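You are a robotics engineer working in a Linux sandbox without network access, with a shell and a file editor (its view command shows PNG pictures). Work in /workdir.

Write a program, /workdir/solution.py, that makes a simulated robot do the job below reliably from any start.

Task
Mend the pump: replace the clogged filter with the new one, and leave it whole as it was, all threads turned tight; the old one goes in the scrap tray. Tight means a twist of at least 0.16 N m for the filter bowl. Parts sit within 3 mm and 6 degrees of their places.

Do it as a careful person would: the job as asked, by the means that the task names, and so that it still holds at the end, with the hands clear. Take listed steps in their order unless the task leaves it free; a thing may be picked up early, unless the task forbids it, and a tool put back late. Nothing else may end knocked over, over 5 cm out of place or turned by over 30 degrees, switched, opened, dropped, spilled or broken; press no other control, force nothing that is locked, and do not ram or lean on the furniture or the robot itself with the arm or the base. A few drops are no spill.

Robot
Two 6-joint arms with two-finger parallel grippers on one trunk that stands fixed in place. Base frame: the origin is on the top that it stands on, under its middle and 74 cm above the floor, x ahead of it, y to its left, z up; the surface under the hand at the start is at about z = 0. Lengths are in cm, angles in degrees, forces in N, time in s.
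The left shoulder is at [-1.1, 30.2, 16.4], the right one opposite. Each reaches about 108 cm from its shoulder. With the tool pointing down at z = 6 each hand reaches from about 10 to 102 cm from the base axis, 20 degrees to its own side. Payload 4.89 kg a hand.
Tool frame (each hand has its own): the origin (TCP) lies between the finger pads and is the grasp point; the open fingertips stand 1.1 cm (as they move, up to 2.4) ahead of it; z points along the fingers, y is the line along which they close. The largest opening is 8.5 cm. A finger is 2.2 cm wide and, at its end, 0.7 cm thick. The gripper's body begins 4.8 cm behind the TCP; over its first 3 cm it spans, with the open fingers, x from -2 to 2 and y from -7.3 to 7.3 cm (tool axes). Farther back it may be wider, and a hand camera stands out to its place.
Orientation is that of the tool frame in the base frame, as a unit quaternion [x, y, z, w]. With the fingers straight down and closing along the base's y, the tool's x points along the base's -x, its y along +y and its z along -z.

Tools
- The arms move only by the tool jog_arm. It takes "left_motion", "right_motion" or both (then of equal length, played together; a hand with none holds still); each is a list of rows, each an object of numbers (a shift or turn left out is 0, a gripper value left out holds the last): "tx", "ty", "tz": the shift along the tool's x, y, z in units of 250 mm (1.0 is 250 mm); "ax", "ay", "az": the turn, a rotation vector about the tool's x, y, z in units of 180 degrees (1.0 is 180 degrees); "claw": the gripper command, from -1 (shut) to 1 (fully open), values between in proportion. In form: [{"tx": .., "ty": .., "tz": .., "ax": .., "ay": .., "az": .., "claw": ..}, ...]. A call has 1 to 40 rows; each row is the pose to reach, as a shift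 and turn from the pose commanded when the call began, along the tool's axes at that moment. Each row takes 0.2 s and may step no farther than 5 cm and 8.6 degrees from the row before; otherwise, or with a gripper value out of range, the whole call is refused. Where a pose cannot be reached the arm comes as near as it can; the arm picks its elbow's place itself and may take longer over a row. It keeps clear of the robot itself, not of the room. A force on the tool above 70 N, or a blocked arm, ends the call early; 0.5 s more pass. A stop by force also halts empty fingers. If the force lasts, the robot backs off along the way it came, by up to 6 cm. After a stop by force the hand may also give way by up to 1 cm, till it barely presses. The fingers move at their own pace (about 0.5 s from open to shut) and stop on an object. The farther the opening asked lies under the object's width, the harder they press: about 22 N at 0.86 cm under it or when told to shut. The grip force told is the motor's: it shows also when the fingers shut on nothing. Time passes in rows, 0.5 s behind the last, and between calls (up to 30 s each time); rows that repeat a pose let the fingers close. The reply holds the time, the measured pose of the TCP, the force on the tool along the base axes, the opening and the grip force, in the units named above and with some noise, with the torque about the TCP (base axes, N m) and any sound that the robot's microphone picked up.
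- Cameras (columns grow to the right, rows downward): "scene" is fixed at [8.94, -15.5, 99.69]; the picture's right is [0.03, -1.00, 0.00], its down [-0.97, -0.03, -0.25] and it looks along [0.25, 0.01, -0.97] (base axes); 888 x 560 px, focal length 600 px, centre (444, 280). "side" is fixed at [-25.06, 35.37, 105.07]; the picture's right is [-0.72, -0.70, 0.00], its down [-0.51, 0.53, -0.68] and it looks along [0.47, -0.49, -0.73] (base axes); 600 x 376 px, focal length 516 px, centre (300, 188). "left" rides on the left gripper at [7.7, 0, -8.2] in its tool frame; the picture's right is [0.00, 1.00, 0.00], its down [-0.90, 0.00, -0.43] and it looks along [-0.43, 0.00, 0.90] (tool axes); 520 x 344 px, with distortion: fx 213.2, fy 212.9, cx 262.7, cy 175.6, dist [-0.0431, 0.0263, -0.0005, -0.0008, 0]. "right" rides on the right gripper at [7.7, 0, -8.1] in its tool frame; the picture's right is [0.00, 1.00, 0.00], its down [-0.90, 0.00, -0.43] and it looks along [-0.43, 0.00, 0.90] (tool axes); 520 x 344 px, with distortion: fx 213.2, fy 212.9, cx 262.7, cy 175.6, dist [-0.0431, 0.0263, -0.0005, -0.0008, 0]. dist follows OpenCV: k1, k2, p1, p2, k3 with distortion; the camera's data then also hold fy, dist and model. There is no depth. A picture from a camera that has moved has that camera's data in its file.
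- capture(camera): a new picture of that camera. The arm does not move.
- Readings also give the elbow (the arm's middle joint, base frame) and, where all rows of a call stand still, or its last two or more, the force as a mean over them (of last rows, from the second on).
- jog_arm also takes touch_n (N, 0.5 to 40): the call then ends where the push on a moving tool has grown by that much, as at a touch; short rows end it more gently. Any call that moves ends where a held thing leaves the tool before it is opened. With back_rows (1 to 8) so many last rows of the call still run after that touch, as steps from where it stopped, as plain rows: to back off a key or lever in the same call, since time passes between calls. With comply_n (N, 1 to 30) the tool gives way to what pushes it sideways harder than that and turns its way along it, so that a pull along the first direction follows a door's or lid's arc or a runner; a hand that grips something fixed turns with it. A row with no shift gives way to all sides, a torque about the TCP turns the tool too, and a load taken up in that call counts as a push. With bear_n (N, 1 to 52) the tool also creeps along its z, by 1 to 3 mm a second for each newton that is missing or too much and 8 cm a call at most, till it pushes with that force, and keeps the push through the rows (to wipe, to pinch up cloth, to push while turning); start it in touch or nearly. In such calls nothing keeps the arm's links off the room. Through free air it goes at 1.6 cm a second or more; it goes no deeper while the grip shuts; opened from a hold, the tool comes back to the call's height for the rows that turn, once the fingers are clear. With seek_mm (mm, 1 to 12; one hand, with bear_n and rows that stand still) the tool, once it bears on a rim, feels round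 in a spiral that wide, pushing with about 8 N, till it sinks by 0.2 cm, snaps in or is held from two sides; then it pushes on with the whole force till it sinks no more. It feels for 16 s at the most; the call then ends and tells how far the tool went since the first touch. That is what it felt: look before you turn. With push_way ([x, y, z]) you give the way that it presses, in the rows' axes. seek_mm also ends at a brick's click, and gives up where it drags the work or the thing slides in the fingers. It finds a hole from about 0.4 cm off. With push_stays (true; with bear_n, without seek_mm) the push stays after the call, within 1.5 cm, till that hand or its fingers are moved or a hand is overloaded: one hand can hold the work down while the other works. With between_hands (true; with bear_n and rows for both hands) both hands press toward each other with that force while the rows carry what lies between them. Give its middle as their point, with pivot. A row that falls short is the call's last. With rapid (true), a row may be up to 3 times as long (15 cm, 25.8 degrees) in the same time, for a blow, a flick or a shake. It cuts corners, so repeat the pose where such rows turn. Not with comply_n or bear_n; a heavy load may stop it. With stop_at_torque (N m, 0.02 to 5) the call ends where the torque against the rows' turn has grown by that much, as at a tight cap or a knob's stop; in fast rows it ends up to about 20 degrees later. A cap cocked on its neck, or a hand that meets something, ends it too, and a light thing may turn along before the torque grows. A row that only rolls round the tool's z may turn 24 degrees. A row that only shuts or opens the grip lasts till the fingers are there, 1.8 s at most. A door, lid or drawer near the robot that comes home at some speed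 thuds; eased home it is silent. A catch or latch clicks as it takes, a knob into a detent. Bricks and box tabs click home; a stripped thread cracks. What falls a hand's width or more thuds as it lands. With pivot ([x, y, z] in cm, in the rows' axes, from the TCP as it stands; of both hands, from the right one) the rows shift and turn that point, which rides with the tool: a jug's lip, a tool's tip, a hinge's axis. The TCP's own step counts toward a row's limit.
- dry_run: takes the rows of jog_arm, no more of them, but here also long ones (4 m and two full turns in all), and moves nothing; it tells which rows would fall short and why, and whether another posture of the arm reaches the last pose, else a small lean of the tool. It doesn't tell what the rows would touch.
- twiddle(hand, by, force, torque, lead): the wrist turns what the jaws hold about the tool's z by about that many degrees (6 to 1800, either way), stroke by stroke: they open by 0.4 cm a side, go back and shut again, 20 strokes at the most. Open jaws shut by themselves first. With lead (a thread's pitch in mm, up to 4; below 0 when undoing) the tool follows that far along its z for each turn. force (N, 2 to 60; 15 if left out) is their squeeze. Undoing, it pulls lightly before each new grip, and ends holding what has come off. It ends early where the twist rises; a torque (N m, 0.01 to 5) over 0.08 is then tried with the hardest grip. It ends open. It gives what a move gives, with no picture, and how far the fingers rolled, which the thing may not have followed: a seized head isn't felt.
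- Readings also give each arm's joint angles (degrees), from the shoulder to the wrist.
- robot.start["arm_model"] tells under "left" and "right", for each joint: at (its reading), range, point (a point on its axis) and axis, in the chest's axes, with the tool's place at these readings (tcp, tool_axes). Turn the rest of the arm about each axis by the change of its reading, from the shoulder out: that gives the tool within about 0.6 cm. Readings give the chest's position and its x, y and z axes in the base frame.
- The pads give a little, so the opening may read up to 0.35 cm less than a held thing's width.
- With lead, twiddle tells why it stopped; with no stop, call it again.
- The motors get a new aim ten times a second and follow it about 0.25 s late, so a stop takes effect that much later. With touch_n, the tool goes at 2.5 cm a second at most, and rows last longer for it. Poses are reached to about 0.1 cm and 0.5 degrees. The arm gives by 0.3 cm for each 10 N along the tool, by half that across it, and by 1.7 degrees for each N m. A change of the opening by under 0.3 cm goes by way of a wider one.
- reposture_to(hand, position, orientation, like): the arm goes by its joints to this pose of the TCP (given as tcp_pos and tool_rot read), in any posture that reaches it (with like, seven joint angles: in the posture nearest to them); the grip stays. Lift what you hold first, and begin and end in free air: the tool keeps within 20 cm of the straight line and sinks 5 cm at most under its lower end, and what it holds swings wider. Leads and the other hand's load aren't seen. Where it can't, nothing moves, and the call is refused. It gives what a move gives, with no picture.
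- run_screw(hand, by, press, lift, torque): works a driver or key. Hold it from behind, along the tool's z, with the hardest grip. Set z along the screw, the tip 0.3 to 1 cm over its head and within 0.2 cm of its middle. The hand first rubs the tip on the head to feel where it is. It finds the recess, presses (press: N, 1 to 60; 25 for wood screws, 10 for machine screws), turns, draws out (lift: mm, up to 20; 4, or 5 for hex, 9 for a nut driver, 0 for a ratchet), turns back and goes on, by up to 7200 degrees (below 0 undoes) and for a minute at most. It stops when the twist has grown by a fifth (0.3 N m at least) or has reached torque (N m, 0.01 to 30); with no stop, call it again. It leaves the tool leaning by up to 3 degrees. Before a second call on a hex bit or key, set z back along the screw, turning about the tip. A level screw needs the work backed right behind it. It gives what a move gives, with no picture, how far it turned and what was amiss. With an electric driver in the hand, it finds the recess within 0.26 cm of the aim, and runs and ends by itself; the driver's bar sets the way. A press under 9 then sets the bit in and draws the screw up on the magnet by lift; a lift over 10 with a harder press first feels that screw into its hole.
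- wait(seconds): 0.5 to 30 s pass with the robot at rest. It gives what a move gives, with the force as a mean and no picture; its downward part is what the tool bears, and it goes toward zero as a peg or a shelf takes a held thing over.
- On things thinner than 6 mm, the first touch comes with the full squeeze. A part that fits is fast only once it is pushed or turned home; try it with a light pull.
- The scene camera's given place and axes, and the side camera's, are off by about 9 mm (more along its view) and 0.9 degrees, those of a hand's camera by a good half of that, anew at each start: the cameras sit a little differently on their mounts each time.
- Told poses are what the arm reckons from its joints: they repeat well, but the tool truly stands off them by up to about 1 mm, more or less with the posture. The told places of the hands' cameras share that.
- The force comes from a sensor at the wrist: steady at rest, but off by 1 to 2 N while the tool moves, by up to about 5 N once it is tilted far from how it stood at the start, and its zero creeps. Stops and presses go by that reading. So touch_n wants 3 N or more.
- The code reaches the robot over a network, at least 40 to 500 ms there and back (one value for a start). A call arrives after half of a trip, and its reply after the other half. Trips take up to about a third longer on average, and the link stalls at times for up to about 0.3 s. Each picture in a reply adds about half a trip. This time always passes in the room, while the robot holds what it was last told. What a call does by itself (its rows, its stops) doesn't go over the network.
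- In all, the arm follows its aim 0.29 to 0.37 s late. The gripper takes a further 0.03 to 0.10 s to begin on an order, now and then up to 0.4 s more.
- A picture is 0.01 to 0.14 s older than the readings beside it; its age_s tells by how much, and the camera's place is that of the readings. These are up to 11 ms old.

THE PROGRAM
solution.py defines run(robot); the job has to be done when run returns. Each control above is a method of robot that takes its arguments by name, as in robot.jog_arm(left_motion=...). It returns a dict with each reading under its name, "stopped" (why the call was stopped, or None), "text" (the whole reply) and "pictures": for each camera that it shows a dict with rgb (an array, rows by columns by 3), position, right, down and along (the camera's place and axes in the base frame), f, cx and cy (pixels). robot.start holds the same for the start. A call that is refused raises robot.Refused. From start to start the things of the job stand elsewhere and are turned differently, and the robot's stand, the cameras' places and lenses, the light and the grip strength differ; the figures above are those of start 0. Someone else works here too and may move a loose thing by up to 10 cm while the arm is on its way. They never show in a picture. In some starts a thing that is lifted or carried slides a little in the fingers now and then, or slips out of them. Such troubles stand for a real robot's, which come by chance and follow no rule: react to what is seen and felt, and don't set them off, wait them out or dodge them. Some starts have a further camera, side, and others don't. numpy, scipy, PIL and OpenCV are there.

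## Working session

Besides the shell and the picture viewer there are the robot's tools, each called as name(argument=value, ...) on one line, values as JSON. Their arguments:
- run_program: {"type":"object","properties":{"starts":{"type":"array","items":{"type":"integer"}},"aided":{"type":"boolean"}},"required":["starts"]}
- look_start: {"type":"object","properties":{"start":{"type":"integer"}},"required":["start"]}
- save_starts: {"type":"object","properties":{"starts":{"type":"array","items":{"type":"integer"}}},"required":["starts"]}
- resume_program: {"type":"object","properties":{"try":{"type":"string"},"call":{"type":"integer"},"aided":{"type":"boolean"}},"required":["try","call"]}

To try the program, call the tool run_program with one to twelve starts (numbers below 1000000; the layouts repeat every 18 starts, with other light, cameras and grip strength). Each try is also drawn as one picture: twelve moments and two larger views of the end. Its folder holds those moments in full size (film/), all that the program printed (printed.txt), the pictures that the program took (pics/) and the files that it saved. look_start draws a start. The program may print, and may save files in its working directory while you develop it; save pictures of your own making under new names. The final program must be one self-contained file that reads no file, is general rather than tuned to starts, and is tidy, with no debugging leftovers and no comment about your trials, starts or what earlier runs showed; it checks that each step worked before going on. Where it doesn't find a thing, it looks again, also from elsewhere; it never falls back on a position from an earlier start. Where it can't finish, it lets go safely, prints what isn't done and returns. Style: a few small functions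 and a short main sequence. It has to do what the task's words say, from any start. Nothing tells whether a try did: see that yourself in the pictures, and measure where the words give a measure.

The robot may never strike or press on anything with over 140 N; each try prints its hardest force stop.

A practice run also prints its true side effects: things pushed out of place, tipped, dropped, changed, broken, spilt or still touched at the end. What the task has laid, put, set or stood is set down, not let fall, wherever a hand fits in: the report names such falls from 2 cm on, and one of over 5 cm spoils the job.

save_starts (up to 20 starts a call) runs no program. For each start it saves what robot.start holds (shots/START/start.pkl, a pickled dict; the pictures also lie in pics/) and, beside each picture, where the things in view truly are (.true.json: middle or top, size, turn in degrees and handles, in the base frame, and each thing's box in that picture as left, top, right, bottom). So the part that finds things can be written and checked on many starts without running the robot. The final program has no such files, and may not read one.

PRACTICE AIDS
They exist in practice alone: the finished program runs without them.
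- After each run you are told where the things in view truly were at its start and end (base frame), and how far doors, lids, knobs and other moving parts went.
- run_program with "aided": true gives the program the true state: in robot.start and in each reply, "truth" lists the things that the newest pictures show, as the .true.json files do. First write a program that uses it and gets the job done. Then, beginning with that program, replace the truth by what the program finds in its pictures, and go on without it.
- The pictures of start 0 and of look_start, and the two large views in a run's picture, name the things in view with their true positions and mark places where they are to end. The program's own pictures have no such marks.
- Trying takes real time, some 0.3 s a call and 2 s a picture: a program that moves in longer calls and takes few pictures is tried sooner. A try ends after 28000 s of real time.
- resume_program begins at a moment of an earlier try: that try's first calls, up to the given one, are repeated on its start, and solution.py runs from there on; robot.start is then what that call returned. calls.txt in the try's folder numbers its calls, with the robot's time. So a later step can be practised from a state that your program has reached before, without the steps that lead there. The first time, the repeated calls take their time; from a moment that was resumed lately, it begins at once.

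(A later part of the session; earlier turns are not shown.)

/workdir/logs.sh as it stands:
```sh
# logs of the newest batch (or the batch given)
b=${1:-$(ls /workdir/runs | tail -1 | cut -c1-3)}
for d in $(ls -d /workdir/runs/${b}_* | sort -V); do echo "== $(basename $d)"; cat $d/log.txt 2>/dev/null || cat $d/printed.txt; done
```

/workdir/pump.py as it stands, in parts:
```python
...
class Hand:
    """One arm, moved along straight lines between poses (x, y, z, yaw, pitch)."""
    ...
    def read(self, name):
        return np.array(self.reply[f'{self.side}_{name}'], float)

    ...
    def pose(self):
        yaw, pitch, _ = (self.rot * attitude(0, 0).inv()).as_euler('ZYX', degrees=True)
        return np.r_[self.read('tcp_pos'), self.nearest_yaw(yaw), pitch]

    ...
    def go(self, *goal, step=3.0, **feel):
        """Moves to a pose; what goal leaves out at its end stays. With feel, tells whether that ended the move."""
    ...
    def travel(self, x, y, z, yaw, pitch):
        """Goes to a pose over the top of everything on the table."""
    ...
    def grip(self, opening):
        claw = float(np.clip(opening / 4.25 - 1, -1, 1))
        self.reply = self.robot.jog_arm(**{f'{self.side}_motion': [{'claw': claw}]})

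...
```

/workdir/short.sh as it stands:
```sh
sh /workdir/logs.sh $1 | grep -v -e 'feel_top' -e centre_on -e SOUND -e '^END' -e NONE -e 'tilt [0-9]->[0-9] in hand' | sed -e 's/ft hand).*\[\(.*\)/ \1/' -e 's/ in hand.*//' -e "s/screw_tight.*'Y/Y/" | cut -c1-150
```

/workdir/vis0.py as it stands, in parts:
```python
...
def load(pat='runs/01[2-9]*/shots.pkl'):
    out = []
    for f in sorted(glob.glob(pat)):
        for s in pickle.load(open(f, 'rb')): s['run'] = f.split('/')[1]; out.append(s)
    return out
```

run_program(starts=[41,43,48,49,55,57], aided=true)

```text
start 41: the program ran to its end; ended at 341 s after 177 calls; force stops 0; side effects: none; picture: runs/023_start41/film.png
truly, at the start (base frame, cm): new filter middle [23.6, -23.7, 2.2], turned -32.0 degrees; filter bowl middle [27.5, -16.0, 6.2], turned -90.0 degrees; clogged filter middle [27.5, -16.0, 6.1], turned -90.0 degrees; pump scrap top [26.6, -36.8, 0.4], turned -111.0 degrees; leaflet middle [60.5, -20.6, 13.3], turned -95.0 degrees; scrap tray middle [26.6, -36.8, 1.6], turned -111.0 degrees; bolt middle [10.5, 4.0, 0.9], turned -98.0 degrees
truly, at the end (base frame, cm): new filter middle [27.5, -16.0, 6.1], turned -158.0 degrees; filter bowl middle [27.5, -16.0, 6.2], turned 33.0 degrees; clogged filter middle [27.2, -36.4, 1.8], turned -75.0 degrees; pump scrap top [26.6, -36.8, 0.4], turned -111.0 degrees; bolt middle [10.5, 4.0, 0.9], turned -98.0 degrees; scrap tray middle [26.6, -36.8, 1.6], turned -111.0 degrees; leaflet middle [60.5, -20.6, 13.3], turned -95.0 degrees

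start 43: the program ran to its end; ended at 435 s after 263 calls; force stops 0; side effects: none; picture: runs/023_start43/film.png
truly, at the start (base frame, cm): new filter middle [25.3, 3.4, 2.2], turned 49.0 degrees; filter bowl middle [27.5, -16.0, 6.2], turned -90.0 degrees; clogged filter middle [27.5, -16.0, 6.1], turned -90.0 degrees; pump scrap top [38.8, -35.2, 0.4], turned -78.0 degrees; leaflet middle [63.4, -16.3, 13.3], turned -88.0 degrees; safety goggles middle [64.5, -66.0, 3.7], turned -100.0 degrees; torch middle [64.5, 32.0, 2.2], turned -76.0 degrees; scrap tray middle [38.8, -35.2, 1.6], turned -78.0 degrees
truly, at the end (base frame, cm): new filter middle [27.4, -16.0, 6.1], turned 94.0 degrees; filter bowl middle [27.5, -16.0, 6.2], turned 30.0 degrees; clogged filter middle [39.2, -35.3, 2.6], turned -120.0 degrees; pump scrap top [38.8, -35.2, 0.4], turned -78.0 degrees; bolt middle [10.5, 4.0, 0.9], turned -98.0 degrees; scrap tray middle [38.8, -35.2, 1.6], turned -78.0 degrees; leaflet middle [63.4, -16.3, 13.3], turned -88.0 degrees

start 48: the program ran to its end; ended at 366 s after 173 calls; force stops 0; side effects: none; picture: runs/023_start48/film.png
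truly, at the start (base frame, cm): new filter middle [27.9, 0.6, 2.2], turned 101.0 degrees; filter bowl middle [27.5, -16.0, 6.2], turned -90.0 degrees; clogged filter middle [27.5, -16.0, 6.1], turned -90.0 degrees; pump scrap top [33.1, -37.0, 0.4], turned -80.0 degrees; scrap tray middle [33.1, -37.0, 1.6], turned -80.0 degrees; leaflet middle [60.3, -24.2, 13.3], turned -98.0 degrees; safety goggles middle [64.5, -66.0, 3.7], turned -100.0 degrees; spanner middle [6.5, -60.0, 0.4], turned -99.0 degrees
truly, at the end (base frame, cm): new filter middle [27.5, -16.1, 6.1], turned -2.0 degrees; filter bowl middle [27.5, -16.0, 6.2], turned -55.0 degrees; clogged filter middle [32.7, -37.5, 2.6], turned -120.0 degrees; pump scrap top [33.1, -37.0, 0.4], turned -80.0 degrees; bolt middle [10.5, 4.0, 0.9], turned -98.0 degrees; scrap tray middle [33.1, -37.0, 1.6], turned -80.0 degrees; leaflet middle [60.3, -24.2, 13.3], turned -98.0 degrees

start 49: the program ran to its end; ended at 433 s after 302 calls; force stops 0; side effects: none; picture: runs/023_start49/film.png
truly, at the start (base frame, cm): new filter middle [27.5, 10.0, 2.2], turned 117.0 degrees; filter bowl middle [27.5, -16.0, 6.2], turned -90.0 degrees; clogged filter middle [27.5, -16.0, 6.1], turned -90.0 degrees; pump scrap top [39.4, -43.1, 0.4], turned -124.0 degrees; safety goggles middle [64.5, -66.0, 3.7], turned -100.0 degrees; scrap tray middle [39.4, -43.1, 1.6], turned -124.0 degrees; leaflet middle [65.3, -21.8, 13.3], turned -91.0 degrees; bolt middle [10.5, 4.0, 0.9], turned -98.0 degrees
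truly, at the end (base frame, cm): new filter middle [27.5, -15.9, 6.1], turned 51.0 degrees; filter bowl middle [27.5, -16.0, 6.2], turned 64.0 degrees; clogged filter middle [39.8, -41.1, 2.6], turned -147.0 degrees; pump scrap top [39.0, -42.7, 0.4], turned -123.0 degrees; bolt middle [10.5, 4.0, 0.9], turned -98.0 degrees; scrap tray middle [39.0, -42.7, 1.6], turned -123.0 degrees

start 55: the program ran to its end; ended at 446 s after 270 calls; force stops 0; side effects: none; picture: runs/023_start55/film.png
truly, at the start (base frame, cm): new filter middle [30.4, -24.3, 2.2], turned -99.0 degrees; filter bowl middle [27.5, -16.0, 6.2], turned -90.0 degrees; clogged filter middle [27.5, -16.0, 6.1], turned -90.0 degrees; pump scrap top [35.6, -37.5, 0.4], turned -108.0 degrees; safety goggles middle [64.5, -66.0, 3.7], turned -100.0 degrees; scrap tray middle [35.6, -37.5, 1.6], turned -108.0 degrees; leaflet middle [62.7, -12.2, 13.3], turned -90.0 degrees
truly, at the end (base frame, cm): new filter middle [27.5, -15.9, 6.1], turned 82.0 degrees; filter bowl middle [27.5, -16.0, 6.2], turned 21.0 degrees; clogged filter middle [35.8, -38.6, 2.6], turned -120.0 degrees; pump scrap top [35.6, -37.5, 0.4], turned -108.0 degrees; bolt middle [10.5, 4.0, 0.9], turned -98.0 degrees; scrap tray middle [35.6, -37.5, 1.6], turned -108.0 degrees; leaflet middle [62.7, -12.2, 13.3], turned -90.0 degrees

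start 57: the program ran to its end; ended at 351 s after 161 calls; force stops 0; side effects: none; picture: runs/023_start57/film.png
truly, at the start (base frame, cm): new filter middle [19.2, -23.0, 2.2], turned -71.0 degrees; filter bowl middle [27.5, -16.0, 6.2], turned -90.0 degrees; clogged filter middle [27.5, -16.0, 6.1], turned -90.0 degrees; pump scrap top [29.2, -36.0, 0.4], turned -77.0 degrees; safety goggles middle [64.5, -66.0, 3.7], turned -100.0 degrees; leaflet middle [64.9, -8.6, 13.3], turned -93.0 degrees; scrap tray middle [29.2, -36.0, 1.6], turned -77.0 degrees
truly, at the end (base frame, cm): new filter middle [27.6, -16.0, 6.1], turned -1.0 degrees; filter bowl middle [27.5, -16.0, 6.2], turned 36.0 degrees; clogged filter middle [28.9, -36.1, 2.6], turned -126.0 degrees; pump scrap top [29.2, -36.0, 0.4], turned -77.0 degrees; bolt middle [10.5, 4.0, 0.9], turned -98.0 degrees; scrap tray middle [29.2, -36.0, 1.6], turned -77.0 degrees; leaflet middle [64.9, -8.6, 13.3], turned -93.0 degrees
```

```bash
cd /workdir; sh short.sh 023 | awk '/look/{n++; if(n>4) next} /^==/{n=0} {print}'; cat /tmp/scen.json
```

```text
== 023_start41
SCENARIO {'tray': [26.6, -36.8], 'drop': [['clog', 1, 0.03, 8]]}
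   [68 143s] clogged filter: [27.5, -16.8, 12.7]->[26.1, -25.9, 1.4] tilt 8->90
   [69 144s] clogged filter: [26.1, -25.9, 1.4]->[27.3, -26.5, 1.4] tilt 90->90
scrap_old_filter: TEST DROP
   seek [ 27.46 -15.96   7.56 -56.82  -0.36]  -0.03, 0.07, -1.43]']
[171 331s] Y-61/6.94', 0.19, 0.21, 0.16, 0.2, 0.13, 0.28]
The pump is mended.
== 023_start43
SCENARIO {'tray': [38.8, -35.2], 'drop': [['new', 1, 0.75, 14]]}
   [94 188s] new filter: [25.3, 3.4, 12.8]->[26.8, -11.4, 12.7] tilt 0->14
   [95 189s] new filter: [26.8, -11.4, 12.7]->[25.4, -11.1, 2.8] tilt 14->0
fit_new_filter: TEST DROP
[257 424s] Y-62/7.16', 0.16, 0.03, 0.11, -0.12, -0.03, 0.29]
The pump is mended.
== 023_start48
SCENARIO {'drop': [['new', 1, 0.4, 0]]}
fit_new_filter: TEST DROP
   seek [ 27.46 -15.98   7.46 -57.64  -0.46]  0.01, 0.06, -1.69]']
[167 356s] Y-55/7.14', 0.11, 0.13, 0.15, 0.18, 0.21, 0.21, 0.25]
The pump is mended.
== 023_start49
SCENARIO {'drop': [['filter', 1, 0.3, 0]]}
   [50 122s] filter bowl: [29.7, -11.7, 12.9]->[33.6, -3.4, 3.6] tilt 1->172
   [51 123s] filter bowl: [33.6, -3.4, 3.6]->[33.8, -3.0, 3.2] tilt 172->180
remove_bowl: TEST DROP
[60 132s] look filter bowl 0.68 ax [-0.26 -0.97  0.  ] err [-0.89 -4.56 -0.7 ] z 10.3 yaw 53
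[65 137s] look filter bowl 0.81 ax [-0. -0. -1.] err [-0.1  -0.81 -0.05] z 11.5 yaw 75
   [91 173s] filter bowl: [34.7, -1.2, 5.1]->[34.4, -3.0, 5.2] tilt 180->90
   [94 179s] filter bowl: [34.4, -3.0, 2.6]->[34.1, -3.0, 2.6] tilt 90->93
   [98 189s] filter bowl: [34.7, -1.7, 5.3]->[34.3, -3.4, 6.2] tilt 92->3
   [155 252s] clogged filter: [27.6, -16.0, 12.6]->[39.2, -41.8, 12.7] tilt 0->12
   [160 262s] clogged filter: [39.4, -41.6, 2.8]->[40.1, -41.4, 2.6] tilt 12->0
scrap_old_filter: the clogged filter was not found
[248 294s] look new filter 0.84 ax [0. 0. 1.] err [-0.45 -0.15  0.  ] z 8.2 yaw 3
   seek [ 27.32 -15.76   7.49 -56.72  -0.36]  -0.11, 0.15, -0.09]']
[296 422s] Y-61/7.09', 0.19, 0.24, 0.24, 0.26]
The pump is mended.
== 023_start55
SCENARIO {'drop': [['new', 1, 0.8, 0]]}
fit_new_filter: the new filter is not where it was seen
[110 184s] look new filter 0.82 ax [0. 0. 1.] err [0.59 0.05 0.  ] z 8.2 yaw -0
   [116 195s] new filter: [26.2, -18.6, 12.7]->[25.1, -21.9, 2.0] tilt 0->90
fit_new_filter: TEST DROP
[177 270s] look new filter 0.71 ax [0.26 0.97 0.  ] err [ 0.04  0.47 -0.6 ] z 7.4 yaw 75
   [191 290s] new filter: [20.3, 15.8, 1.4]->[20.4, 15.5, 1.4] tilt 89->90
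   [193 293s] new filter: [20.4, 15.5, 1.4]->[20.1, 15.7, 1.4] tilt 90->90
   [195 298s] new filter: [21.0, 16.1, 4.4]->[19.4, 15.5, 5.7] tilt 90->1
[210 316s] look new filter 0.80 ax [0. 0. 1.] err [0.54 0.2  0.  ] z 8.3 yaw 18
   seek [ 27.69 -16.26   7.59 -56.87   0.11]  0.0, -0.11, -1.54]']
[264 436s] Y-67/7.19', 0.15, 0.17, 0.22, 0.23, 0.22, 0.1, 0.27]
The pump is mended.
== 023_start57
SCENARIO {'drop': [['clog', 1, 0.45, 0]]}
scrap_old_filter: TEST DROP
[155 340s] Y-62/6.97', 0.19, 0.18, 0.23, 0.26]
The pump is mended.
[]
```

```bash
cd /workdir && grep -A22 'clogged filter: \[27.6' runs/023_start49/log.txt | cut -c1-170 | head -24; cat > solution.py <<'E'
import sys
sys.path.insert(0, '/workdir')
import pump, numpy as np
def run(robot):
    h = pump.Hand(robot, 'left'); h.mid_yaw = -57
    h.grip(7.4); h.travel(27.4, -16.0, 7.2, -57, 0); h.grip(0)
    T = []
    for i in range(16):
        h.go(*h.pose[:3], h.pose[3] - 1.5); T.append(round(float(h.read('wrist_torque')[2]), 2))
        if T[-1] > 0.45: break
    print(T, h.pose.round(1))
    h.grip(7.4); h.go(27.4, -16, 15)
E
python3 - <<'E'
import pickle,cv2,numpy as np
L=pickle.load(open('/workdir/runs/023_start49/looks.pkl','rb'))
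K=[s for s in L if 150<s['n']<240]; print([(s['n'],s['tag'],s['pose'].round(0).tolist()) for s in K])
K=K[:6]
ims=[np.uint8(np.clip(s['pic']['rgb'][...,::-1]*1.3,0,255)) for s in K]
cv2.imwrite('/workdir/my/a.png',np.vstack([np.hstack(ims[:3]),np.hstack(ims[3:6])]))
E
```

```text
   [155 252s] clogged filter: [27.6, -16.0, 12.6]->[39.2, -41.8, 12.7] tilt 0->12 in hand [-0.1, 0.0, 1.6]->[-0.1, 0.0, 1.5] open 2.73->2.73
   [160 262s] clogged filter: [39.4, -41.6, 2.8]->[40.1, -41.4, 2.6] tilt 12->0 in hand [-0.2, 0.0, 1.6]->[-0.9, -0.0, 1.9] open 2.73->4.84
   [161 263s] clogged filter: [40.1, -41.4, 2.6]->[39.8, -41.1, 2.6] tilt 0->0 in hand [-0.9, -0.0, 1.9]->[-0.7, 0.4, 1.9] open 4.84->8.5
   [161 263s] scrap tray: [39.4, -43.1, 1.6]->[39.0, -42.7, 1.6] tilt 0->0 in hand [0.5, -1.4, 2.7]->[0.8, -0.9, 2.6] open 4.84->8.5
scrap_old_filter: the clogged filter was not found
[248 294s] look new filter 0.84 ax [0. 0. 1.] err [-0.45 -0.15  0.  ] z 8.2 yaw 3
   [256 320s] new filter: [27.6, -16.2, 7.8]->[27.5, -15.9, 6.1] tilt 3->0 in hand [-0.2, -0.0, 1.4]->[-0.2, 0.1, 1.4] open 2.73->2.73
   seek [ 27.32 -15.76   7.49 -56.72  -0.36] ft hand): it sank and bears again, or is held from two sides; the commanded pose is now th [': [-0.11, 0.15, -0.09]']
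[261 330s] feel_top new filter 2.37 F [-0.1  0.4 -0.5]
[296 422s] screw_tight ['N-196/7.63', 'N-196/7.27', 'Y-61/7.09', 0.19, 0.24, 0.24, 0.26]
[300 430s] feel_top filter bowl 2.34 F [-0.6  0.5 -0.3]
The pump is mended.
END 432s calls 302 {'new fil': ([27.5, -15.9, 6.1], 0, 51.0), 'filter ': ([27.5, -16.0, 6.2], 0, 64.0), 'clogged': ([39.8, -41.1, 2.6], 0, -147.0), 'scrap t': ([39.0, -42
[(157, 'find_tray', [39.0, -42.0, 10.0, 18.0, -12.0]), (165, 'look', [39.0, -42.0, 13.0, -11.0, -0.0]), (233, 'look', [39.0, -42.0, 13.0, -11.0, -0.0]), (236, 'look', [40.0, -41.0, 13.0, 3.0, -0.0]), (237, 'find_tray', [40.0, -41.0, 13.0, 3.0, -0.0])]Traceback (most recent call last):
  File "<stdin>", line 6, in <module>
    return _nx.concatenate(arrs, 0, dtype=dtype, casting=casting)
           ~~~~~~~~~~~~~~~^^^^^^^^^^^^^^^^^^^^^^^^^^^^^^^^^^^^^^^
ValueError: all the input array dimensions except for the concatenation axis must match exactly, but along dimension 1, the array at index 0 has size 1560 and the array at index 1 has size 1040
```

resume_program(try="023_start43", call=262, aided=true)

```text
start 43: the program ran to its end; ended at 449 s after 10 calls; force stops 0; side effects: none; picture: runs/024_start43/film.png
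truly, at the start (base frame, cm): new filter middle [25.3, 3.4, 2.2], turned 49.0 degrees; filter bowl middle [27.5, -16.0, 6.2], turned -90.0 degrees; clogged filter middle [27.5, -16.0, 6.1], turned -90.0 degrees; pump scrap top [38.8, -35.2, 0.4], turned -78.0 degrees; leaflet middle [63.4, -16.3, 13.3], turned -88.0 degrees; safety goggles middle [64.5, -66.0, 3.7], turned -100.0 degrees; torch middle [64.5, 32.0, 2.2], turned -76.0 degrees; scrap tray middle [38.8, -35.2, 1.6], turned -78.0 degrees
truly, at the end (base frame, cm): new filter middle [27.4, -16.0, 6.1], turned 94.0 degrees; filter bowl middle [27.5, -16.0, 6.2], turned 26.0 degrees; clogged filter middle [39.2, -35.3, 2.6], turned -120.0 degrees; pump scrap top [38.8, -35.2, 0.4], turned -78.0 degrees; scrap tray middle [38.8, -35.2, 1.6], turned -78.0 degrees; bolt middle [10.5, 4.0, 0.9], turned -98.0 degrees; leaflet middle [63.4, -16.3, 13.3], turned -88.0 degrees
[0.27, 0.26, 0.17, 0.93] [ 27.5 -15.9   7.4 -60.8  -0.2]
```

View /workdir/my/a.png

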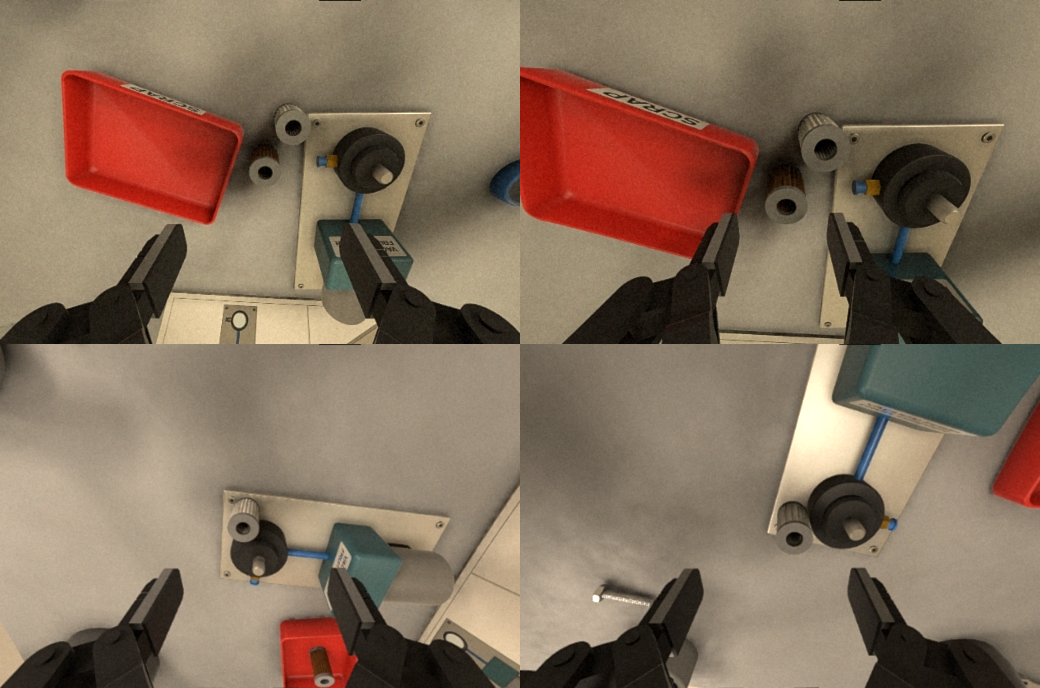

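```bash
cd /workdir && wc -l pump.py && sed -n 1,400p pump.py
```

```text
757 pump.py
"""Mends the pump: bowl off, clogged filter into the scrap tray, new filter in, bowl screwed tight.

The left hand does the work and finds everything with its own camera; the right arm is moved out of its way.
Lengths are in cm, angles in degrees, forces in N and torques in N m, all in the base frame.
"""
from collections import namedtuple
from operator import attrgetter

import cv2
import numpy as np
from scipy.spatial.transform import Rotation

UP = np.array([0.0, 0.0, 1.0])
TRAVEL_Z = 14.2      # at this height of the TCP, whatever it holds clears the pump
LOOK_GAP = 9.0       # close looks are taken from this far above a part's mark
FAIR_MATCH, SURE_MATCH = 0.55, 0.72
FAR_EDGE = 52        # the work area ends at this x
ROBOT_FEET = [(0, 0, 8), (6, 41, 11), (6, -41, 11)]    # x, y and radius
TRAY_FLOOR = 0.4
THREAD_PITCH = 0.3
STROKE = 280         # one turn of the wrist
LEANS = (-30, 60)    # a quarter turn of the hand that keeps it off the table
TIGHT = 0.16         # the least twist of a tight bowl
TRIES = 5
VIEWPOINTS = [((26, -12, 30), 0), ((38, -26, 26), -20), ((38, 6, 26), 20), ((28, -34, 26), -60),
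              ((26, 8, 26), 50), ((22, -12, 26), -180)]

# A part is a stack of cylinders: (from, to, radius, shade as in shades(), opacity), measured from its foot.
# mark: the height of its clearest feature; seat: the height of its foot on the pump;
# back: how far behind its middle the TCP holds it; weights: how much each channel of shades() counts.
Part = namedtuple('Part', 'name length width mark seat back weights pieces')
Seen = namedtuple('Seen', 'score middle axis')
by_score = attrgetter('score')


def filter_part(name, pleats):
    cap, bore = (-0.1, 0, 0), (-1.1, -0.05, -0.05)
    return Part(name, 4.4, 2.8, 4.4, 3.9, 1.5, (1, 1.5, 1, 0.2), (
        (0, 0, 0.62, bore, 1), (0, 0.3, 1.4, cap, 1), (0.3, 4.1, 1.38, pleats, 1),
        (4.1, 4.4, 1.4, cap, 1), (4.4, 4.4, 0.62, bore, 1)))


NEW = filter_part('new filter', (0.2, -0.04, -0.05))
OLD = filter_part('clogged filter', (-0.5, -0.39, -0.29))
BOWL = Part('filter bowl', 6.3, 5.0, 1.4, 3.05, 1.0, (0.25, 1.5, 1, 0), (
    (0, 0, 2.2, (-0.3, 0, 0.1), 0.5), (0, 1.4, 2.62, (-0.3, 0.32, 0.29), 1),
    (1.4, 1.4, 2.2, (-0.4, 0, -0.1), 0.9), (1.4, 6.3, 2.45, (-0.1, 0.02, 0.28), 0.65)))
BARE = Part('bare spigot', 2.0, 1.1, 2.0, 3.9, 0, None, ((0, 2.0, 0.55, (-1.3, 0, 0), 1),))


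class Trouble(Exception):
    """Something did not go as planned; the step can be tried again."""


def heading(degrees):
    return np.array([np.cos(np.radians(degrees)), np.sin(np.radians(degrees)), 0.0])


def apart(a, b):
    """The distance between two places as seen from above."""
    return np.linalg.norm(np.subtract(a[:2], b[:2]))


def depth_in(corners, place):
    """How far a place lies inside an outline; below 0 if outside."""
    return cv2.pointPolygonTest(np.float32(corners), tuple(map(float, place[:2])), True)


# ---------------------------------------------------------------- pictures

def project(pic, points):
    """The pixels at which points of the base frame show."""
    rays = points - pic['position']
    depth = np.maximum(rays @ pic['along'], 1e-3)
    x, y = rays @ pic['right'] / depth, rays @ pic['down'] / depth
    k1, k2, p1, p2, k3 = pic['dist']
    r2 = np.minimum(x * x + y * y, 4)
    gain = 1 + r2 * (k1 + r2 * (k2 + r2 * k3))
    return np.stack([pic['cx'] + pic['f'] * (x * gain + 2 * p1 * x * y + p2 * (r2 + 2 * x * x)),
                     pic['cy'] + pic['fy'] * (y * gain + 2 * p2 * x * y + p1 * (r2 + 2 * y * y))], -1)


def shades(rgb):
    """Brightness, blueness, greenness and roughness of each pixel, relative to the table."""
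    c = np.log(cv2.GaussianBlur(rgb / np.median(rgb[:230], axis=(0, 1)), (0, 0), 0.6) + 0.15)
    light = c.mean(2)
    ripple = np.abs(light - cv2.GaussianBlur(light, (0, 0), 1.2))
    rough = cv2.medianBlur(np.uint8(np.minimum(ripple / np.median(ripple[:230]) * 20, 255)), 11) / 20
    return np.float32(np.dstack([light, c[..., 2] - c[..., 1], 0.3 * np.tanh((c[..., 1] - c[..., 0]) / 0.1),
                                 np.clip(rough / 2 - 0.7, 0, 1)]))


def level_grid(centre, n, res):
    steps = np.arange(-n, n + 1) * res
    return np.dstack(np.meshgrid(steps, steps, [0.0])) + centre


def plan_view(pic, grid):
    """The picture's shades at the points of a level grid."""
    return cv2.remap(pic['shades'], np.float32(project(pic, grid)), None, cv2.INTER_LINEAR,
                     borderMode=cv2.BORDER_REPLICATE)


def in_view(pic, points):
    """Which points show in the picture ahead of the fingers."""
    pixels = project(pic, points)
    return ((pixels > 0) & (pixels < [pic['rgb'].shape[1], 230])).all(-1)


def sketch(part, foot, axis, eye, centre, res, ground):
    """Draws the plan view that the part would give round centre, and the window in which to compare it."""
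    ring = np.array([heading(a)[:2] for a in range(0, 360, 12)]) @ np.linalg.svd(axis[None])[2][1:]
    pieces = sorted(part.pieces, key=lambda p: -abs((p[0] + p[1]) / 2 - (eye - foot) @ axis))
    rays = np.array([np.vstack([foot + axis * h + ring * p[2] for h in p[:2]]) for p in pieces]) - eye
    outlines = (eye + rays * (centre[2] - eye[2]) / rays[..., 2:] - centre)[..., :2] / res
    n = int(np.abs(outlines).max() + 0.8 / res) + 1
    canvas = np.full((2 * n + 1, 2 * n + 1, 4), ground, np.float32)
    cover = np.zeros(canvas.shape[:2], np.float32)
    for outline, (*_, shade, opacity) in zip(outlines, pieces):
        fine = np.zeros((4 * len(cover),) * 2, np.uint8)
        cv2.fillConvexPoly(fine, cv2.convexHull(np.int32(((outline + n) * 4 + 1.5) * 16)), 255, shift=4)
        inside = cv2.resize(fine, cover.shape, interpolation=cv2.INTER_AREA) / np.float32(255)
        canvas += (np.float32([*shade, 1]) - canvas) * (inside * opacity)[..., None]
        cover = np.maximum(cover, inside)
    window = np.float32(cv2.GaussianBlur(cover, (0, 0), 0.3 / res) > 0.05)
    return cv2.GaussianBlur(canvas, (0, 0), 0.8), window


def detail(image, part, res):
    """Takes grain and soft shadows out of a plan view and weighs its channels."""
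    image = cv2.GaussianBlur(np.float32(image), (0, 0), 0.1 / res)
    image[..., 0] -= cv2.GaussianBlur(image[..., 0], (0, 0), 0.6 / res)
    return image * np.float32(part.weights)


def summit(left, middle, right):
    """Where the parabola through three samples peaks, from the middle one."""
    return np.clip((left - right) / min(2 * (left - 2 * middle + right), -1e-9), -0.5, 0.5)


def match(pic, part, middle, axis, reach):
    """Slides the part's sketch over the picture, up to reach each way, to where it fits best (1 is perfect)."""
    foot = middle - axis * part.length / 2
    centre = np.r_[middle[:2], (foot + axis * part.mark)[2]]
    res = max((middle - pic['position']) @ pic['along'], 15) / pic['f']
    ground = np.median(plan_view(pic, level_grid(middle, 6, 0.8)), axis=(0, 1)) * [0, 1, 1, 0]
    model, window = sketch(part, foot, axis, pic['position'], centre, res, ground)
    slack = int(reach / res) + 2
    view = detail(plan_view(pic, level_grid(centre, len(window) // 2 + slack, res)) - ground, part, res)
    model = detail(model - ground, part, res) * window[..., None]
    scores = 2 * cv2.matchTemplate(view, model, cv2.TM_CCORR) / (
        cv2.matchTemplate((view ** 2).sum(2), window, cv2.TM_CCORR) + (model ** 2).sum())
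    c, r = np.add(cv2.minMaxLoc(scores[1:-1, 1:-1])[3], 1)
    shift = np.array([c + summit(*scores[r, c - 1:c + 2]), r + summit(*scores[r - 1:r + 2, c])]) - slack
    return Seen(float(scores[r, c]), middle + np.r_[shift * res, 0], axis)


def loose_poses(part, step):
    """The ways a part can rest on the table, as (height of its middle, axis)."""
    standing = [UP, -UP] if part is BOWL else [UP]
    lying = [heading(a) for a in range(0, 360 if part is BOWL else 180, step)]
    return [(part.length / 2, axis) for axis in standing] + [(part.width / 2, axis) for axis in lying]


def best_fit(pic, part, place, reach, poses, expected=None):
    """The best match among these poses; in a close call, the one that stands or lies as the expected axis does."""
    fits = [match(pic, part, np.r_[place[:2], z], axis, reach) for z, axis in poses]
    seen = max(fits, key=lambda s: s.score + 0.08 * (expected is not None and s.axis[2] == expected[2]))
    for _ in range(2):
        seen = match(pic, part, seen.middle, seen.axis, 0.5)
    return seen


def seated_fit(pic, part, place, reach):
    """The best fit of the part together with the pump's black head under it."""
    head = (0.5 - part.seat, 3.0 - part.seat, 3.05, (-1.3, 0, 0), 1)
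    whole = part._replace(weights=(1, 1.5, 1, 0), pieces=(head, *part.pieces))
    return best_fit(pic, whole, place, reach, [(part.seat + part.length / 2, UP)])


def part_on_pump(pic, axis):
    return max((BOWL, OLD, NEW, BARE), key=lambda part: seated_fit(pic, part, axis, 0.7).score)


def candidates(pic, part, fit, **how):
    """The places in the work area where the part may be, likeliest first."""
    part = part._replace(weights=(*part.weights[:3], 0))    # from afar, every small thing looks rough
    tiles = np.mgrid[11:FAR_EDGE:9, -52:30:9, 0:1].reshape(3, -1).T
    fits = sorted((fit(pic, part, tile, 4.6, **how) for tile in tiles[in_view(pic, tiles)]), key=by_score)[::-1]
    return [s for i, s in enumerate(fits)
            if s.score > FAIR_MATCH and all(apart(s.middle, other.middle) > 6 for other in fits[:i])]


def patch_corners(pic, centre, reach, is_colour):
    """The corners of the largest patch of a colour at the height of centre, or None."""
    res = 0.25
    grid = level_grid(centre, int(reach / res), res)
    mask = np.uint8(is_colour(*plan_view(pic, grid).transpose(2, 0, 1)[1:3]) & in_view(pic, grid))
    patches = cv2.findContours(cv2.morphologyEx(mask, cv2.MORPH_OPEN, np.ones((5, 5))),
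                               cv2.RETR_EXTERNAL, cv2.CHAIN_APPROX_SIMPLE)[0]
    patches = [p for p in patches if cv2.contourArea(p) * res ** 2 > 12]
    if patches:
        return grid[0, 0, :2] + cv2.boxPoints(cv2.minAreaRect(max(patches, key=cv2.contourArea))) * res


def tray_corners(pic):
    return patch_corners(pic, np.array([30, -15, 2.4]), 48, lambda blue, green: (green < -0.28) & (blue > -0.3))


def housing_corners(pic, axis):
    return patch_corners(pic, np.r_[axis, 7.0], 14, lambda blue, green: (green > 0.27) & (blue < 0.18))


def clutter_points(pic):
    """The points of the table that are not seen to be bare."""
    grid = level_grid(np.array([28, -12, 0]), 120, 0.3)
    view = cv2.GaussianBlur(plan_view(pic, grid)[..., :3], (0, 0), 1)
    rough = np.abs(view - cv2.GaussianBlur(view, (0, 0), 3)).max(2) > 0.08
    return grid[rough | ~in_view(pic, grid)][::4, :2]


# ---------------------------------------------------------------- hands

def attitude(yaw, pitch):
    """Fingers down, turned by yaw about the vertical and leant by pitch about the line they close along."""
    return Rotation.from_euler('ZY', [yaw, 180 + pitch], degrees=True)


class Hand:
    """One arm, moved along straight lines between poses (x, y, z, yaw, pitch)."""

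    def __init__(self, robot, side):
        self.robot, self.side, self.reply = robot, side, robot.start
        self.mid_yaw = 0.0    # the middle of the wrist's range
        self.camera_error = np.zeros(3)    # in the tool's axes

    def read(self, name):
        return np.array(self.reply[f'{self.side}_{name}'], float)

    @property
    def rot(self):
        return Rotation.from_quat(self.read('tool_rot'))

    @property
    def pose(self):
        yaw, pitch, _ = (self.rot * attitude(0, 0).inv()).as_euler('ZYX', degrees=True)
        return np.r_[self.read('tcp_pos'), self.nearest_yaw(yaw), pitch]

    def nearest_yaw(self, yaw):
        return self.mid_yaw + (yaw - self.mid_yaw + 180) % 360 - 180

    def motion(self, poses):
        back = self.rot.inv()
        moves = [np.r_[back.apply(p[:3] - self.read('tcp_pos')) / 25, (back * attitude(*p[3:])).as_rotvec() / np.pi]
                 for p in poses]
        return {f'{self.side}_motion': [dict(zip(('tx', 'ty', 'tz', 'ax', 'ay', 'az'), m.tolist())) for m in moves]}

    def reaches(self, *goals):
        """Whether the arm can rise to travel height and go through these poses in turn."""
        here = self.pose
        corners = np.array([here, (*here[:2], max(here[2], TRAVEL_Z), *here[3:]), *goals])
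        way = [pose for a, b in zip(corners, corners[1:]) for pose in np.linspace(a, b, 5)[1:]]
        return 'every row is in reach' in self.robot.dry_run(**self.motion(way))['text']

    def go(self, *goal, step=3.0, **feel):
        """Moves to a pose; what goal leaves out at its end stays. With feel, tells whether that ended the move."""
        start = self.pose
        goal = np.r_[goal, start[len(goal):]]
        rows = max(np.linalg.norm((goal - start)[:3]) / step, np.linalg.norm((goal - start)[3:]) / 7.5)
        way = [*np.linspace(start, goal, int(rows) + 2)[1:], goal]
        for i in range(0, len(way), 40):
            self.reply = self.robot.jog_arm(**self.motion(way[i:i + 40]), **feel)
            if self.reply['stopped'] and feel:
                return True
            if self.reply['stopped']:
                raise Trouble(self.reply['stopped'])
        if not feel and (np.abs(self.pose - goal) > [1, 1, 1, 4, 4]).any():
            raise Trouble(f'the {self.side} arm fell short of {goal.round(1)}')
        return False

    def travel(self, x, y, z, yaw, pitch):
        """Goes to a pose over the top of everything on the table."""
        here = self.pose
        if apart(here, (x, y)) > 1.5 or np.abs(here[3:] - [yaw, pitch]).max() > 10:
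            if here[2] < TRAVEL_Z - 1:
                self.go(*here[:2], TRAVEL_Z)
            if z < TRAVEL_Z - 1:
                self.go(x, y, TRAVEL_Z, yaw, pitch)
        self.go(x, y, z, yaw, pitch)

    def touches(self, z, force=5, step=0.2):
        """Moves gently up or down to a height; tells whether it met something on the way."""
        return self.go(*self.pose[:2], z, step=step, touch_n=force)

    def grip(self, opening):
        claw = float(np.clip(opening / 4.25 - 1, -1, 1))
        self.reply = self.robot.jog_arm(**{f'{self.side}_motion': [{'claw': claw}]})

    def holds(self, part):
        return abs(self.read('opening') - part.width) < 0.6 and self.read('finger_force') > 5

    def picture(self):
        pic = dict(self.robot.capture(camera=self.side)['pictures'][self.side])
        pic.update(shades=shades(pic['rgb']), position=pic['position'] - self.rot.apply(self.camera_error))
        return pic


# ---------------------------------------------------------------- finding things

class Job:
    """The hands, and what is known about the things on the table."""

    def __init__(self, robot):
        self.hand, self.other_hand = Hand(robot, 'left'), Hand(robot, 'right')
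        self.axis = None                   # where the filter and the bowl sit on the pump
        self.housing = self.tray = None    # their corners
        self.clutter = None
        self.gauge = None                  # what feel_top told of the bowl before it was undone
        self.places = {}                   # where each part was last
        self.held = None


def seated(job, part):
    return Seen(1, np.r_[job.axis, part.seat + part.length / 2], UP)


def on_pump(seen):
    return seen.middle[2] > 5


def room(job, points, part):
    """How far each point is from the pump, the tray's walls, the other parts, the robot and the far edge."""
    motor = job.housing + (job.housing.mean(0) - job.axis) * 0.8
    walls = [np.linspace(box, np.roll(box, 1, 0), 12).reshape(-1, 2) for box in (job.tray, job.housing, motor)]
    others = [(*seen.middle[:2], other.length / 2) for other, seen in job.places.items() if other is not part]
    discs = np.array([(*point, 0) for point in np.vstack(walls)] + others + [(*job.axis, 3.7)] + ROBOT_FEET)
    gaps = np.linalg.norm(points[:, None, :2] - discs[:, :2], axis=2) - discs[:, 2]
    return np.minimum(gaps.min(1), FAR_EDGE - points[:, 0])


def could_rest(job, part, seen):
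    return room(job, seen.middle[None], part)[0] > 0 and depth_in(job.housing, seen.middle) < 0


def stance(job, part, place, axis=UP):
    """The yaw and pitch at which the arm reaches a part at this place with most room for the fingers."""
    hand = job.hand
    yaw_now, spread = hand.pose[3], part.width / 2 + np.array([0.8, 1.6, 2.4, 3.2])
    yaws = yaw_now + np.arange(0, 360, 15) if axis[2] else np.degrees(np.arctan2(axis[1], axis[0])) + np.r_[0, 180]

    def cost(yaw):
        fingers = place + np.outer(np.r_[spread, -spread], heading(yaw + 90))
        return abs(yaw - yaw_now) / 200 - min(room(job, fingers, part).min(), 3)

    yaws = sorted((yaw for yaw in hand.nearest_yaw(yaws) if abs(yaw - hand.mid_yaw) < STROKE / 2), key=cost)
    for pitch in (0, -12, -24):
        for yaw in yaws:
            if hand.reaches((*place[:2], TRAVEL_Z, yaw, pitch), (*place, yaw, pitch)):
                return yaw, pitch
    raise Trouble(f'the place {place.round(1)} is out of reach')


def free_spot(job, part):
    """A bare place on the table, by choice beside the pump on the left arm's side."""
    wish = np.r_[job.axis + (3, 12), 0]
    spots = level_grid(wish, 16, 2).reshape(-1, 3)
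    bare = np.array([np.linalg.norm(job.clutter - spot[:2], axis=1).min() for spot in spots])
    merit = np.minimum(bare, 8) + np.minimum(room(job, spots, part), 14) - np.linalg.norm(spots - wish, axis=1) / 4
    return spots[np.argmax(np.where(bare > 5, merit, merit - 100))]


def overviews(job):
    """Pictures of the table from one viewpoint after another."""
    for place, yaw in VIEWPOINTS:
        if job.hand.reaches((*place, yaw, 0)):
            job.hand.travel(*place, yaw, 0)
            yield job.hand.picture()


def look(job, part, before):
    """One picture from where the hand is: the part near where it was before, on the pump or off it, or None."""
    pic = job.hand.picture()
    if apart(before.middle, job.axis) < 4 and part_on_pump(pic, job.axis) is part:
        return seated(job, part)
    seen = best_fit(pic, part, before.middle, 6, loose_poses(part, 15), before.axis)
    rival = match(pic, OLD if part is NEW else NEW, seen.middle, seen.axis, 0.5)
    if seen.score > max(FAIR_MATCH, rival.score) and could_rest(job, part, seen):
        return seen


def close_look(job, part, seen):
    """Centres the hand over the part, going after it if it has moved; None if it is not there."""
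    for _ in range(6):
        mark = seen.middle + seen.axis * (part.mark - part.length / 2)
        try:
            angles = stance(job, part, seen.middle, seen.axis)
        except Trouble:
            return None
        job.hand.travel(*seen.middle[:2], mark[2] + LOOK_GAP, *angles)
        before, seen = seen, look(job, part, seen)
```

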